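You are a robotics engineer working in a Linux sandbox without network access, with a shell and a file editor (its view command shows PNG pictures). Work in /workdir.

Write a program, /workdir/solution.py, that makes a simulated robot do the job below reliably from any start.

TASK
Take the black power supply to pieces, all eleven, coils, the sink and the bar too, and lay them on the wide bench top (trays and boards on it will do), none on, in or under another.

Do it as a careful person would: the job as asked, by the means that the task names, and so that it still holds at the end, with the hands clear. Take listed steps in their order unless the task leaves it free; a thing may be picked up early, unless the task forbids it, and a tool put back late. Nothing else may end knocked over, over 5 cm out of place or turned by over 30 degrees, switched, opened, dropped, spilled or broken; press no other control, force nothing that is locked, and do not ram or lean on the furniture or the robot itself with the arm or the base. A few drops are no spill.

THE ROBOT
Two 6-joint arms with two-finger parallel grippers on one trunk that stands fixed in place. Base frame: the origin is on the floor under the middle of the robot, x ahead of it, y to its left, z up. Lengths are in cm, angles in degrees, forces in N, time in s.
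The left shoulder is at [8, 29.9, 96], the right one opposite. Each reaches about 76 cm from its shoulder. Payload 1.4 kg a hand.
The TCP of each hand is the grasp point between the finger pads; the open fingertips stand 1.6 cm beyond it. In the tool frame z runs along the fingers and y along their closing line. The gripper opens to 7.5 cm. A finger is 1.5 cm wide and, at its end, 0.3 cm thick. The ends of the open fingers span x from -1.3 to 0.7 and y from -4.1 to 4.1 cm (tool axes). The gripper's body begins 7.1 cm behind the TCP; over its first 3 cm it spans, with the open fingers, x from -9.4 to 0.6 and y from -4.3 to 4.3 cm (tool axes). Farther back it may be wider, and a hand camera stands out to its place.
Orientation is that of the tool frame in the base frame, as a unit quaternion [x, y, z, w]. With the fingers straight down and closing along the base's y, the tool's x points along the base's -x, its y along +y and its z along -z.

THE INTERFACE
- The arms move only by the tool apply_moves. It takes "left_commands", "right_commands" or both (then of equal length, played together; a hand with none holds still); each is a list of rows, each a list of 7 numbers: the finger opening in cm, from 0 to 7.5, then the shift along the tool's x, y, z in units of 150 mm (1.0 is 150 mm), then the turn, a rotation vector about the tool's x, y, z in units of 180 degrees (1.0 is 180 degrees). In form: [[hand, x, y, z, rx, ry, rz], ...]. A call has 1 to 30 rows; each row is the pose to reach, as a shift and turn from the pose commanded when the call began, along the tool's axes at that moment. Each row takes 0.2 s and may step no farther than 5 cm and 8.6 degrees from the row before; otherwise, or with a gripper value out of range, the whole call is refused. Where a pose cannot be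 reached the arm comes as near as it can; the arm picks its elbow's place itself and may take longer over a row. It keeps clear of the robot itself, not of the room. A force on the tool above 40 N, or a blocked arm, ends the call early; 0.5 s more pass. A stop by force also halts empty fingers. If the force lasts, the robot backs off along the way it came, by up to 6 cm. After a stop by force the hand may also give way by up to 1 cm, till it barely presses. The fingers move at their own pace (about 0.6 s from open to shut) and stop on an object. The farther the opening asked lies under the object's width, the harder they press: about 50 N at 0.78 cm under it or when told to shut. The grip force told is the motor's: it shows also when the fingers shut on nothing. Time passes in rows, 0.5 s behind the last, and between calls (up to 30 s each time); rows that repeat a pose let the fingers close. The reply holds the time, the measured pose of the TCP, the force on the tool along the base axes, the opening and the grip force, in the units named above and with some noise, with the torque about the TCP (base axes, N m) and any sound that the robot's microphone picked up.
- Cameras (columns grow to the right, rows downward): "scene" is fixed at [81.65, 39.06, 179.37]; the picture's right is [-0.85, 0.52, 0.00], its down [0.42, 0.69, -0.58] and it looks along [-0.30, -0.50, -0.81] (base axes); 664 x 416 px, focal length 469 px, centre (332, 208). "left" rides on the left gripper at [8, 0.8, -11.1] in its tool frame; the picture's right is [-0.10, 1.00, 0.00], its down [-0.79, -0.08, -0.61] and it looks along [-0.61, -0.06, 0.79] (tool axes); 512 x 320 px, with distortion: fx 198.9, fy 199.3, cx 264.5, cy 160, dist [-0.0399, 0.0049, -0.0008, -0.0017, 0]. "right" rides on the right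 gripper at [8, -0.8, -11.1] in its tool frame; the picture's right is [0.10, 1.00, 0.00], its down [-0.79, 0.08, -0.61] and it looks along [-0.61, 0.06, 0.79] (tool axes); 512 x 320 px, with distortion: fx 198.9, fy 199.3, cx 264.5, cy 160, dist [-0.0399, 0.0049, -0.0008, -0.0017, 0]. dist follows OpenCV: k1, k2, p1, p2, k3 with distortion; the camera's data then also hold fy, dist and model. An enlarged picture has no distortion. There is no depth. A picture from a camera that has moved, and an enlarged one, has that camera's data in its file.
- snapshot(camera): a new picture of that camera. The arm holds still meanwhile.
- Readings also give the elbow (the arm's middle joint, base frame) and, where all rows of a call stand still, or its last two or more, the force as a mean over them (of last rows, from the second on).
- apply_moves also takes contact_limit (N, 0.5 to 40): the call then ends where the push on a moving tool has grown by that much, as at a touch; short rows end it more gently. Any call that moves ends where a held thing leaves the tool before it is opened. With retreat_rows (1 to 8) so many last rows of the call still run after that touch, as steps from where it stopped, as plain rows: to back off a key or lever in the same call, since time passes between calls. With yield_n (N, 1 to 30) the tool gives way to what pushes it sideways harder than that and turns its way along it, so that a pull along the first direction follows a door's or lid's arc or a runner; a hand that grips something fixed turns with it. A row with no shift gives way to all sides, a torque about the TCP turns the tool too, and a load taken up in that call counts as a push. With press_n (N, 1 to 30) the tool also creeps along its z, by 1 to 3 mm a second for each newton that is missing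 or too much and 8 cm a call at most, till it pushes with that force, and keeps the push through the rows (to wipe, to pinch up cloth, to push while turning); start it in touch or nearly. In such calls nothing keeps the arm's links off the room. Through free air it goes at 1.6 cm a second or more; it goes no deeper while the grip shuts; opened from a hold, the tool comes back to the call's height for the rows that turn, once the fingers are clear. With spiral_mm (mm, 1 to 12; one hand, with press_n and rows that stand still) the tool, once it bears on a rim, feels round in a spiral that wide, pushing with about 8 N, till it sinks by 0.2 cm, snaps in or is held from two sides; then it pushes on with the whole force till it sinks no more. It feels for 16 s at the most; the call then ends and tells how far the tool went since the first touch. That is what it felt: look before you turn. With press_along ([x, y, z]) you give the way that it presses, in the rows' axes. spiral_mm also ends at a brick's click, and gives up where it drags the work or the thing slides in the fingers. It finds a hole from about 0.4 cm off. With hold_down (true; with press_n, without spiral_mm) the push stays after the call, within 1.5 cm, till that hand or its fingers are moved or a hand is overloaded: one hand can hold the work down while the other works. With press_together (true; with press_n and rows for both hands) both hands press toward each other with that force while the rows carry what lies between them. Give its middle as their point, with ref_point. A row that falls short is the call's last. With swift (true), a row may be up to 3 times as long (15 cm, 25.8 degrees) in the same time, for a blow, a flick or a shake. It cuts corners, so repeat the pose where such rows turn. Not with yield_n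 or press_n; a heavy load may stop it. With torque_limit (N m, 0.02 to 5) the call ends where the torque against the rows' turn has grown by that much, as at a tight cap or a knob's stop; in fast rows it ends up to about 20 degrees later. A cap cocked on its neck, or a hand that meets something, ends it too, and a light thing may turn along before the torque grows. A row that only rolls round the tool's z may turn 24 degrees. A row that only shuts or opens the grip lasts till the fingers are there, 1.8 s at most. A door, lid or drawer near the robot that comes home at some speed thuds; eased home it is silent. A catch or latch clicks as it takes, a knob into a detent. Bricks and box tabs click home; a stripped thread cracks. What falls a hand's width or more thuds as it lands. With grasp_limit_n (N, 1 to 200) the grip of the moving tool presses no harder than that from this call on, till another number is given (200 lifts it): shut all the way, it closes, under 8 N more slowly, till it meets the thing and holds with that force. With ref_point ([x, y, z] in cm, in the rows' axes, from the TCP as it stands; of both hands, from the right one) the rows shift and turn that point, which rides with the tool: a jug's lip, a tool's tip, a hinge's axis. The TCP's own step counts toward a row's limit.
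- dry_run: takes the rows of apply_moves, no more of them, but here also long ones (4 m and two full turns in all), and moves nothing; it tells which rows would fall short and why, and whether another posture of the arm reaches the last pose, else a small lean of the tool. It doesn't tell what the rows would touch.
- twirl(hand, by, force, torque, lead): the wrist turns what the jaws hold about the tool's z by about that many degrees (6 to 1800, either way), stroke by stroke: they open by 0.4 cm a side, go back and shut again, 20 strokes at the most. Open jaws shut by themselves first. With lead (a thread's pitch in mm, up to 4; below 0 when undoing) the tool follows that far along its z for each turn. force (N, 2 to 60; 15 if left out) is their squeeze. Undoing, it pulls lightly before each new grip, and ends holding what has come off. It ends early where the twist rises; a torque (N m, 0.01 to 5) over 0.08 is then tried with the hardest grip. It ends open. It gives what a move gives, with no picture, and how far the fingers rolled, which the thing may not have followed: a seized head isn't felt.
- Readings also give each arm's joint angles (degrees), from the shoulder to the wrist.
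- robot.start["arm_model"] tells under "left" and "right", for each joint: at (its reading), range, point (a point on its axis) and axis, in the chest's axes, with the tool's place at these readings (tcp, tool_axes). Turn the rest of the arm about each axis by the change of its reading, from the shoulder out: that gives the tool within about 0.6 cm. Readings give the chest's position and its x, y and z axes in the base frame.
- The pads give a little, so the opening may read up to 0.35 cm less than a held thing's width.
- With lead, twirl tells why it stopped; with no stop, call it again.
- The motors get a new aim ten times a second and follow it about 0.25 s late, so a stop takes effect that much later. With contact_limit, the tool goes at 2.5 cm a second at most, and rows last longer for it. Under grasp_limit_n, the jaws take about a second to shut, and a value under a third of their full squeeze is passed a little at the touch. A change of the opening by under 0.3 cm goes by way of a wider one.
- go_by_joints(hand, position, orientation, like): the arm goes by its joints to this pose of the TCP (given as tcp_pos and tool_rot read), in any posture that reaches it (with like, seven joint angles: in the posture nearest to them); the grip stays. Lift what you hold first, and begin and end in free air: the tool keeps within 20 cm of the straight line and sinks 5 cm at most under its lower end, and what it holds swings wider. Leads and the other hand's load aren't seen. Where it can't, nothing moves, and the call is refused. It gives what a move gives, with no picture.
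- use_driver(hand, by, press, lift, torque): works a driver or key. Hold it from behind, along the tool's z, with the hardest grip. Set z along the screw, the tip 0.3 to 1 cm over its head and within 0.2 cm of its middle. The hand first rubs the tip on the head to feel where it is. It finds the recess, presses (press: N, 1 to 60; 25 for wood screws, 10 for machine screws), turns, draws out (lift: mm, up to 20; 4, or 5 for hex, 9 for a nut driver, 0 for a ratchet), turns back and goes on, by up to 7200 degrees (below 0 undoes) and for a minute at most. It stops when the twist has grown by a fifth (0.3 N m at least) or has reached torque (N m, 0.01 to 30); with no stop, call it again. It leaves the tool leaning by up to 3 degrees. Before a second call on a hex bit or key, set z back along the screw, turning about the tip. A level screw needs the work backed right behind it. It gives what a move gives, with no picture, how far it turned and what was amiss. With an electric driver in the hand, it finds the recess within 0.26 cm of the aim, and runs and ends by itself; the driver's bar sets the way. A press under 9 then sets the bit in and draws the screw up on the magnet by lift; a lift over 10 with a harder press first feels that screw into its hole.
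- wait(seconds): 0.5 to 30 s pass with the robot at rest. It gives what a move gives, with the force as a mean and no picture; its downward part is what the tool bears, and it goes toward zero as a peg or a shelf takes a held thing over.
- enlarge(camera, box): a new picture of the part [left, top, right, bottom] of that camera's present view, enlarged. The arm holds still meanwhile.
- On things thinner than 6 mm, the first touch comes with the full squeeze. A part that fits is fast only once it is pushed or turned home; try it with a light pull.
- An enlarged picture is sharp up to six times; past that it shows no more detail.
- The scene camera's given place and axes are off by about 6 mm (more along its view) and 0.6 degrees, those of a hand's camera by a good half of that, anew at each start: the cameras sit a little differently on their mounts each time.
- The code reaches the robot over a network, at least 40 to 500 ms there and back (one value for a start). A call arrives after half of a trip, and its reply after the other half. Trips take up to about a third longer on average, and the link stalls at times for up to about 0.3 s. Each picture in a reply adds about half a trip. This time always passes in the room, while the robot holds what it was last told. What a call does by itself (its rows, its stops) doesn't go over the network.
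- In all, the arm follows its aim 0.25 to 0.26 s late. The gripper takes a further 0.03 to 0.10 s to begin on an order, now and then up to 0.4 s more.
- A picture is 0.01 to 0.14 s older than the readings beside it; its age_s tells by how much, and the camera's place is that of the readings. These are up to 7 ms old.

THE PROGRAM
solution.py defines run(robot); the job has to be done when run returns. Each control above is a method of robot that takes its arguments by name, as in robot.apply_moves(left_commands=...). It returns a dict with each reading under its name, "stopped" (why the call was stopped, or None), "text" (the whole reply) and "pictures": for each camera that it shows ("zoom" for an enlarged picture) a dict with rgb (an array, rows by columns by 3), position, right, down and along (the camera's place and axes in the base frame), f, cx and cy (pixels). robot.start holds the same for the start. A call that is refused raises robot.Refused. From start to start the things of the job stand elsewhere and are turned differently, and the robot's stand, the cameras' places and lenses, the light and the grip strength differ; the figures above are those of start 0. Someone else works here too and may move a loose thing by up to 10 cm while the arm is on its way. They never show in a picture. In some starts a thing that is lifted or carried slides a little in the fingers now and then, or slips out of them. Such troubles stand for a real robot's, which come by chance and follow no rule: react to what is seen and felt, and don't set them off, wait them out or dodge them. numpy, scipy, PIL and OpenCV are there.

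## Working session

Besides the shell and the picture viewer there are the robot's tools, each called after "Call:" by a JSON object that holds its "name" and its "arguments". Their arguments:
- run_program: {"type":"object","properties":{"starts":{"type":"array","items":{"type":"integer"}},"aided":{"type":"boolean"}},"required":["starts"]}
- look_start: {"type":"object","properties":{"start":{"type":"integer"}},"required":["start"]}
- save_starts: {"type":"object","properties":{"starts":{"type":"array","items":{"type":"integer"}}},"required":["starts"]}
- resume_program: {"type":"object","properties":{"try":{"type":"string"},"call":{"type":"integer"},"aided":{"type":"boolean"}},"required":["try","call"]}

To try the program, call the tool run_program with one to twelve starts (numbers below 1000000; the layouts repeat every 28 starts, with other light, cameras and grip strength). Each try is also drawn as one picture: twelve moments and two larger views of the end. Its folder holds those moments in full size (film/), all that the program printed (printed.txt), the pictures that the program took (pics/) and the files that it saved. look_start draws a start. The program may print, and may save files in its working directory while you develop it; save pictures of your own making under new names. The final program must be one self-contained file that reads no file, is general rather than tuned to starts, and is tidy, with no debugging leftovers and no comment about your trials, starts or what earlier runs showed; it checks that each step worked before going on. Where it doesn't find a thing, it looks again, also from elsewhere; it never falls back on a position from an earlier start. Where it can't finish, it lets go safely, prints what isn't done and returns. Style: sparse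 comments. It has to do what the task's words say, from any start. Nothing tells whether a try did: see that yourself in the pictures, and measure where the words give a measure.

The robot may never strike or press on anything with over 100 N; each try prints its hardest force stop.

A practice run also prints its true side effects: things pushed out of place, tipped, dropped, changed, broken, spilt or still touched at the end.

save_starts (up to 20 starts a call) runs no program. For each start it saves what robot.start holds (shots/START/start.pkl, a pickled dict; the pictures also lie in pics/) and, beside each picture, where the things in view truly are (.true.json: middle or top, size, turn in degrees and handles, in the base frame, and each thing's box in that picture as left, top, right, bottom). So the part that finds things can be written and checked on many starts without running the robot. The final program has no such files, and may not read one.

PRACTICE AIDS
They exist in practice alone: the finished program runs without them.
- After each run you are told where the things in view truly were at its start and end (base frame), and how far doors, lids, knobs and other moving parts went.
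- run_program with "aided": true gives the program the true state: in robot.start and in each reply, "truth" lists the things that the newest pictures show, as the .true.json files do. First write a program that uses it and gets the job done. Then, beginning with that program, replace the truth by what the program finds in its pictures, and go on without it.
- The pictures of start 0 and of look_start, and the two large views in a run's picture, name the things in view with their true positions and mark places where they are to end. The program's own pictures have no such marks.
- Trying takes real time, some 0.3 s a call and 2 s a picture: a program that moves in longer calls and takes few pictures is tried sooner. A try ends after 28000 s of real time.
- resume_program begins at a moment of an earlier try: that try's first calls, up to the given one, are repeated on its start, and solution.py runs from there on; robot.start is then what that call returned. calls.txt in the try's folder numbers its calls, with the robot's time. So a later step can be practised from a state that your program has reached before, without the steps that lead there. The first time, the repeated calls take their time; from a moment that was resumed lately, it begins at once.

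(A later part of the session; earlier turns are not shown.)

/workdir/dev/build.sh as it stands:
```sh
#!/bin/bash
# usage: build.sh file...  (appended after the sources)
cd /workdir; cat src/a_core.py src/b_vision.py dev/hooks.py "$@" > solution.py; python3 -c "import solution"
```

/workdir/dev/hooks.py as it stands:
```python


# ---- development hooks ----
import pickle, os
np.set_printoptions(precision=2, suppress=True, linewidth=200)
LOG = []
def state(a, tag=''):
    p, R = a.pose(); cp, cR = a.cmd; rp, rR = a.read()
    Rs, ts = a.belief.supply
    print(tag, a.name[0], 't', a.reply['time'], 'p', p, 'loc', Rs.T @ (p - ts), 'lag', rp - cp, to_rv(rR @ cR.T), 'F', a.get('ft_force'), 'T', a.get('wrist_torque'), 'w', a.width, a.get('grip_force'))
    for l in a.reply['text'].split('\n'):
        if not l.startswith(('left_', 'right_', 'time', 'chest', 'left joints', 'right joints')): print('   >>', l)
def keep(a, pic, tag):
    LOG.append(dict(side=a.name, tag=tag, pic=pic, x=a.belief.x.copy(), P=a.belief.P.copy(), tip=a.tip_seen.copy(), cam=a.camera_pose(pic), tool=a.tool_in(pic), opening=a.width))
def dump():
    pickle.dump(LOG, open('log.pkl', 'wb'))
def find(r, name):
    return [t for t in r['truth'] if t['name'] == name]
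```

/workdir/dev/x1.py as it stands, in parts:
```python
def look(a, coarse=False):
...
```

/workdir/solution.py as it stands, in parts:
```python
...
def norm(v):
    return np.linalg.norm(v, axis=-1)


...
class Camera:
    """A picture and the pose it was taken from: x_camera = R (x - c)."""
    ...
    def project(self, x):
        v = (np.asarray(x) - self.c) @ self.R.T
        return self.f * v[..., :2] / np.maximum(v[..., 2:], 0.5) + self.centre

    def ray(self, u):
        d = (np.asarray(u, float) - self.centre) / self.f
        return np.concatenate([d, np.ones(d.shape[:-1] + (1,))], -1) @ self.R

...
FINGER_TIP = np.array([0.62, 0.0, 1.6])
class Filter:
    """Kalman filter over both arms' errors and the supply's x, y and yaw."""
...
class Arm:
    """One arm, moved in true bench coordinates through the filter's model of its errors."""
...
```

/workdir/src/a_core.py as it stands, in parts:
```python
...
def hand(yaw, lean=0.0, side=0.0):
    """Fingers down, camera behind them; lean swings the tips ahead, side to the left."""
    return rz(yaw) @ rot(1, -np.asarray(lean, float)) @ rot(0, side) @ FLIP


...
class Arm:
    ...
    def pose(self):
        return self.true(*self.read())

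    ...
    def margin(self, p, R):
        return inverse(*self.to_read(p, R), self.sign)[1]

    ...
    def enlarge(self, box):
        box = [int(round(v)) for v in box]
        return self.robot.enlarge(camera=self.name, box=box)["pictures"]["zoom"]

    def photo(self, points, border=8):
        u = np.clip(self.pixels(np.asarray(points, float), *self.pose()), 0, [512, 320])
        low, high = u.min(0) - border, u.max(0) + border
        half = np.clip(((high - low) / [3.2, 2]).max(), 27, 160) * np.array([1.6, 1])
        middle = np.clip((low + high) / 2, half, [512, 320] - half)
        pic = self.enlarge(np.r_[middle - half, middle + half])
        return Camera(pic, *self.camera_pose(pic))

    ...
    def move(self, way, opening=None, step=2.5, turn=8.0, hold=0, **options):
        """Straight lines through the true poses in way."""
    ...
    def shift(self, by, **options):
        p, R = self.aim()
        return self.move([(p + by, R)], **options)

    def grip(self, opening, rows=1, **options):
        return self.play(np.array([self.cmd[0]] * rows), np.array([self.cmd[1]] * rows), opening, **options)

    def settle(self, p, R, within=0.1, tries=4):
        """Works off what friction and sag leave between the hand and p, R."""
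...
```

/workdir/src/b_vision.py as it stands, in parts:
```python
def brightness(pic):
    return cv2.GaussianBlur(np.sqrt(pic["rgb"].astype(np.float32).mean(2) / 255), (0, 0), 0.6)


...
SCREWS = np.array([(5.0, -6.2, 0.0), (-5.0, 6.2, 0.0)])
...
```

View /workdir/viz/a.png

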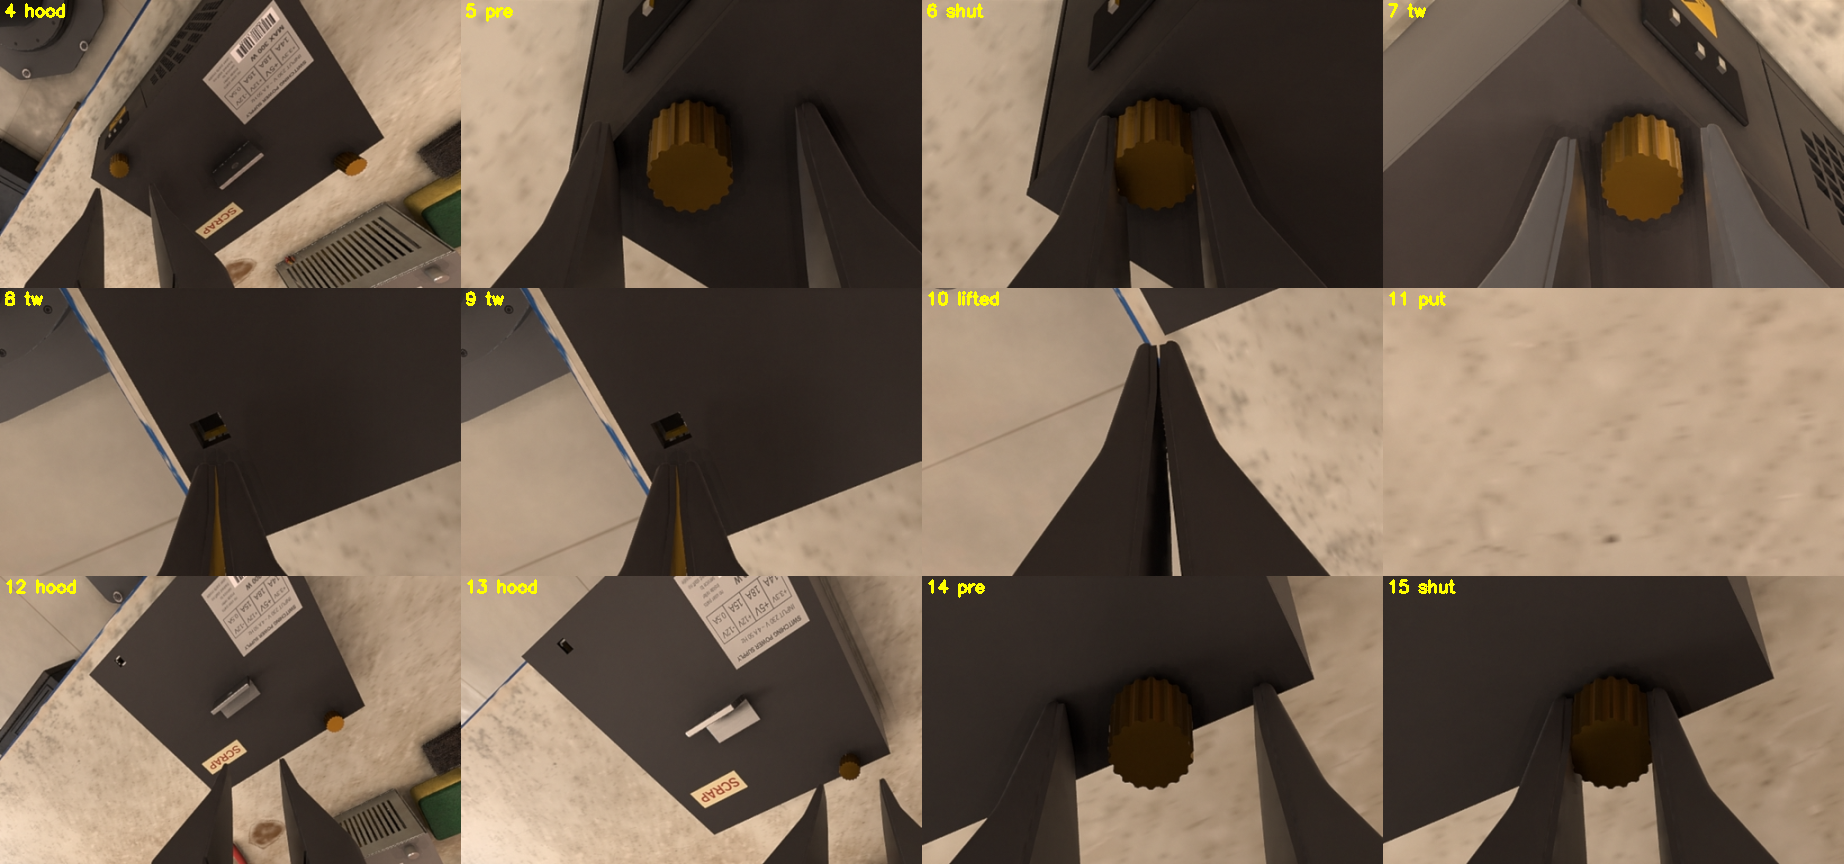

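```bash
cd /workdir; cat >> src/b_vision.py <<'E'


def find_tip(cam, image, guess):
    """Pixel of a dark fingertip against the bare bench, or None."""
    x0, y0 = (cam.project(guess) - [30, 26]).astype(int)
    part = cv2.resize(image[y0:y0 + 70, x0:x0 + 60], None, fx=4, fy=4, interpolation=cv2.INTER_CUBIC)
    dark, light = np.percentile(part, [5, 70])
    _, labels = cv2.connectedComponents((part < (dark + light) / 2).astype(np.uint8))
    if light - dark < 0.15 or not labels[-1].any():
        return None
    finger = labels == np.bincount(labels[-1][labels[-1] > 0]).argmax()
    widths = finger.sum(1)
    top = np.argmax(widths >= 12)
    if not 8 < top < 200 or widths[top + 20] > 70 or widths[top + 60] > 130:
        return None
    return np.array([x0 + (np.nonzero(finger[top + 6:top + 14])[1].mean() + 0.5) / 4, y0 + top / 4]) - 0.5


def measure_tips(arm, pic):
    """The point midway between the open fingertips, in the camera's axes."""
    cam, image = Camera(pic, arm.cam_axes, arm.cam_at), brightness(pic)
    half = np.array([0, arm.width / 2 + 0.17, 0])
    tips = [find_tip(cam, image, FINGER_TIP + s * half) for s in (-1, 1)]
    if tips[0] is None or tips[1] is None:
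        return None
    a, b = cam.ray(tips)
    reach, left_over = np.linalg.lstsq(np.c_[-a, b], 2 * half, rcond=None)[:2]
    middle = (reach[0] * a + reach[1] * b) / 2
    if left_over[0] > 0.25 ** 2 or norm(middle + cam.c - FINGER_TIP) > 1.5:
        return None
    return arm.cam_axes @ middle
E
dev/build.sh; cat > dev/tips2.py <<'E'
import sys;sys.path[:0]=['/workdir','/workdir/dev']
from solution import *;from mont import *
for run in ('006_start1','006_start7','006_start27'):
    D=pickle.load(open(f'runs/{run}/log.pkl','rb'))
    for e in D['log']:
        if e['tag'] in('f7.5','f4','f2'):
            class Rb: start=e['r']
            a=Arm(Rb,e['side'],Filter());t=measure_tips(a,e['pic'])
            print(run,e['side'],e['tag'],None if t is None else a.cam_axes.T@t+a.cam_at)
E
python3 dev/tips2.py
```

```text
006_start1 left f7.5 None
006_start1 left f4 None
006_start1 left f2 None
006_start1 right f7.5 None
006_start1 right f4 None
006_start1 right f2 None
006_start7 left f7.5 [ 0.48 -0.22  1.93]
006_start7 left f4 None
006_start7 left f2 None
006_start7 right f7.5 [ 0.99 -0.03  1.31]
006_start7 right f4 [ 0.99 -0.03  1.3 ]
006_start7 right f2 [ 0.92 -0.02  1.42]
006_start27 left f7.5 [0.18 0.17 2.19]
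006_start27 left f4 [0.21 0.17 2.13]
006_start27 left f2 [0.16 0.16 2.21]
006_start27 right f7.5 None
006_start27 right f4 None
006_start27 right f2 None
```

```bash
cd /workdir; sed -i 's/^FINGER_TIP = .*/FINGER_TIP = np.array([0.55, 0.0, 1.68])/' src/a_core.py; sed -n '/^def look/,/^def run/p' dev/x1.py | grep -v '^def run' > dev/xlook.py; cat > dev/x2.py <<'E'
def T(a,n): return [(t['centre'],t['yaw'],t['tilt']) for t in find(a.reply,n)]
def run(robot):
    B=Filter();h=find(robot.start,'black supply hood')[0];bx,by=find(robot.start,'wide bench top')[0]['top'][:2]
    B.x[42:]=[*h['centre'][:2],h['yaw']];c=np.array(h['centre'])
    L=Arm(robot,'left',B);Rr=Arm(robot,'right',B)
    var={-91:(20,0,1.0,20),-88:(12,1,1.0,200),-77:(20,1,0.7,200),-94:(16,0,0,20),-53:(16,1,1.4,30)}[round(h['yaw'])]
    if abs(c[0]-34.6)<.2: var=(8,0,0,200)
    print('variant',var)
    turn,_,pull,force=var
    try:
        for a,y in ((Rr,-40),(L,48)):
            a.move([([bx-21,y,92],hand(0,0))],step=4)
            pic=a.enlarge([160,80,384,220]);t=measure_tips(a,pic);keep(a,pic,'tips')
            print('tips',a.name,None if t is None else a.cam_axes.T@t+a.cam_at)
            if t is not None: a.tip_seen=t
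        for d,R in (([0,0,98],hand(-20,5)),([-4,6,95],hand(-60,5)),([2,-4,94],hand(20,5))):
            L.move([(np.r_[c[:2],0]+d,R)],step=4);look(L,True)
        for k in (0,1):
            Rs,ts=B.supply;s=Rs@SCREWS[k]+ts
            az=np.degrees(np.arctan2(s[1]-30,s[0]-6));R=hand(az)
            L.move([(s+[0,0,14],R)],opening=3.0);look(L,True)
            Rs,ts=B.supply;s=Rs@SCREWS[k]+ts+[0,0,10.3]
            ys=az+np.arange(-130,131,10.);ys=ys[L.margin(np.tile(s,(len(ys),1)),hand(ys))>6];print('range',ys[0],ys[-1])
            L.move([(s+[0,0,2.5],hand(ys[0]))],turn=20,swift=True)
            L.move([(s,hand(ys[0]))],step=1);state(L,'down')
            tot=0;free=False
            while True:
                z=np.array([0,0,min(tot,1200)/360*.08])
                L.settle(s+z,hand(ys[0]),.15,2);state(L,'set')
                L.grip(0,grasp_limit_n=force)
                yy=np.linspace(ys[0],ys[-1],int((ys[-1]-ys[0])/turn)+2)[1:]
                L.move([(s+z,hand(y)) for y in yy],turn=25,swift=True);tot+=ys[-1]-ys[0];state(L,'turned %d'%tot)
                print('    truth',T(L,'brass hood screw'),T(L,'black supply hood'))
                if pull:
                    z0=L.pose()[0][2];L.shift([0,0,pull],step=.5);state(L,'pull');print('    rise',L.pose()[0][2]-z0,T(L,'brass hood screw'),T(L,'black supply hood'))
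                    me=[t for t in T(L,'brass hood screw') if norm(np.array(t[0][:2])-s[:2])<3]
                    if me and me[0][0][2]>85.45 and T(L,'black supply hood')[0][0][2]<81.5: free=True
                    else: L.shift([0,0,-pull],step=.5)
                if free or tot>(1900 if pull else 1700): break
                L.grip(3.2);print('    open',T(L,'brass hood screw'))
                L.move([(s+z,hand(y)) for y in np.linspace(ys[-1],ys[0],int((ys[-1]-ys[0])/22)+2)[1:]],turn=25,swift=True)
            L.shift([0,0,3],step=.7);state(L,'lifted');keep(L,L.photo([L.pose()[0]+[0,0,-1]],30).pic,'lifted')
            p=np.array([bx-14+5*k,by+58,90]);L.move([(p*[0,0,1]+s*[1,1,0],hand(az))],turn=16,swift=True);L.move([(p,hand(0))],step=4);L.move([(p*[1,1,0]+[0,0,78.6],hand(0))],step=2);state(L,'put')
            L.grip(3);L.move([(p,hand(0))],step=4);keep(L,L.photo([p*[1,1,0]+[0,0,77]],10).pic,'put');
            L.move([(np.r_[c[:2],0]+[2,0,93],hand(-30,0))],step=4);look(L,True)
        Rs,ts=B.supply;yaw=B.x[44];R=hand(yaw);s=ts+[0,0,10.4]
        L.move([(s+[0,0,4],R)],opening=3);look(L);Rs,ts=B.supply;s=ts+[0,0,10.4]
        L.move([(s,R)],step=1);L.settle(s,R,.15,2);L.grip(0,grasp_limit_n=200);state(L,'handle');keep(L,L.photo([s],40).pic,'handle')
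        L.shift([0,0,3],step=.5,hold=3);state(L,'up3');print(T(L,'black supply hood'),T(L,'black supply chassis'))
        L.shift([0,0,7],step=1,hold=3);state(L,'up10');print(T(L,'black supply hood'),T(L,'black supply chassis'))
        p=np.array([bx-12,by+45,96.]);L.move([(p,hand(-90))]);L.move([(p-[0,0,9.6],hand(-90))],step=1.5);state(L,'hood down');L.grip(4);L.move([(p,hand(-90))]);print(T(L,'black supply hood'))
        Rs,ts=B.supply
        box=np.array([(x,y,z) for x in(-7.3,7.3) for y in(-7,7) for z in(0,8.3)])@Rs.T+ts
        for d,R in (([3,0,96],hand(-20,0)),([0,-3,92],hand(-90,-5)),([3,3,90],hand(40,-10)),([-3,0,90],hand(-20,5)),([6,0,91],hand(0,-15))):
            p=np.r_[ts[:2],0]+d
            if L.margin(p,R)<2: print('skip');continue
            L.move([(p,R)],opening=7.5,step=4);keep(L,L.photo(box,4).pic,'in')
            for x in(-3.5,3.5): keep(L,L.photo(np.array([(x+i,2+j,z) for i in(-3,3) for j in(-3,3) for z in(1,6)])@Rs.T+ts,0).pic,'inz')
        print(robot.enlarge(camera='left',box=[0,0,512,320])['truth'])
    finally: dump()
E
dev/build.sh dev/xlook.py dev/x2.py
```

```text
(no output)
```

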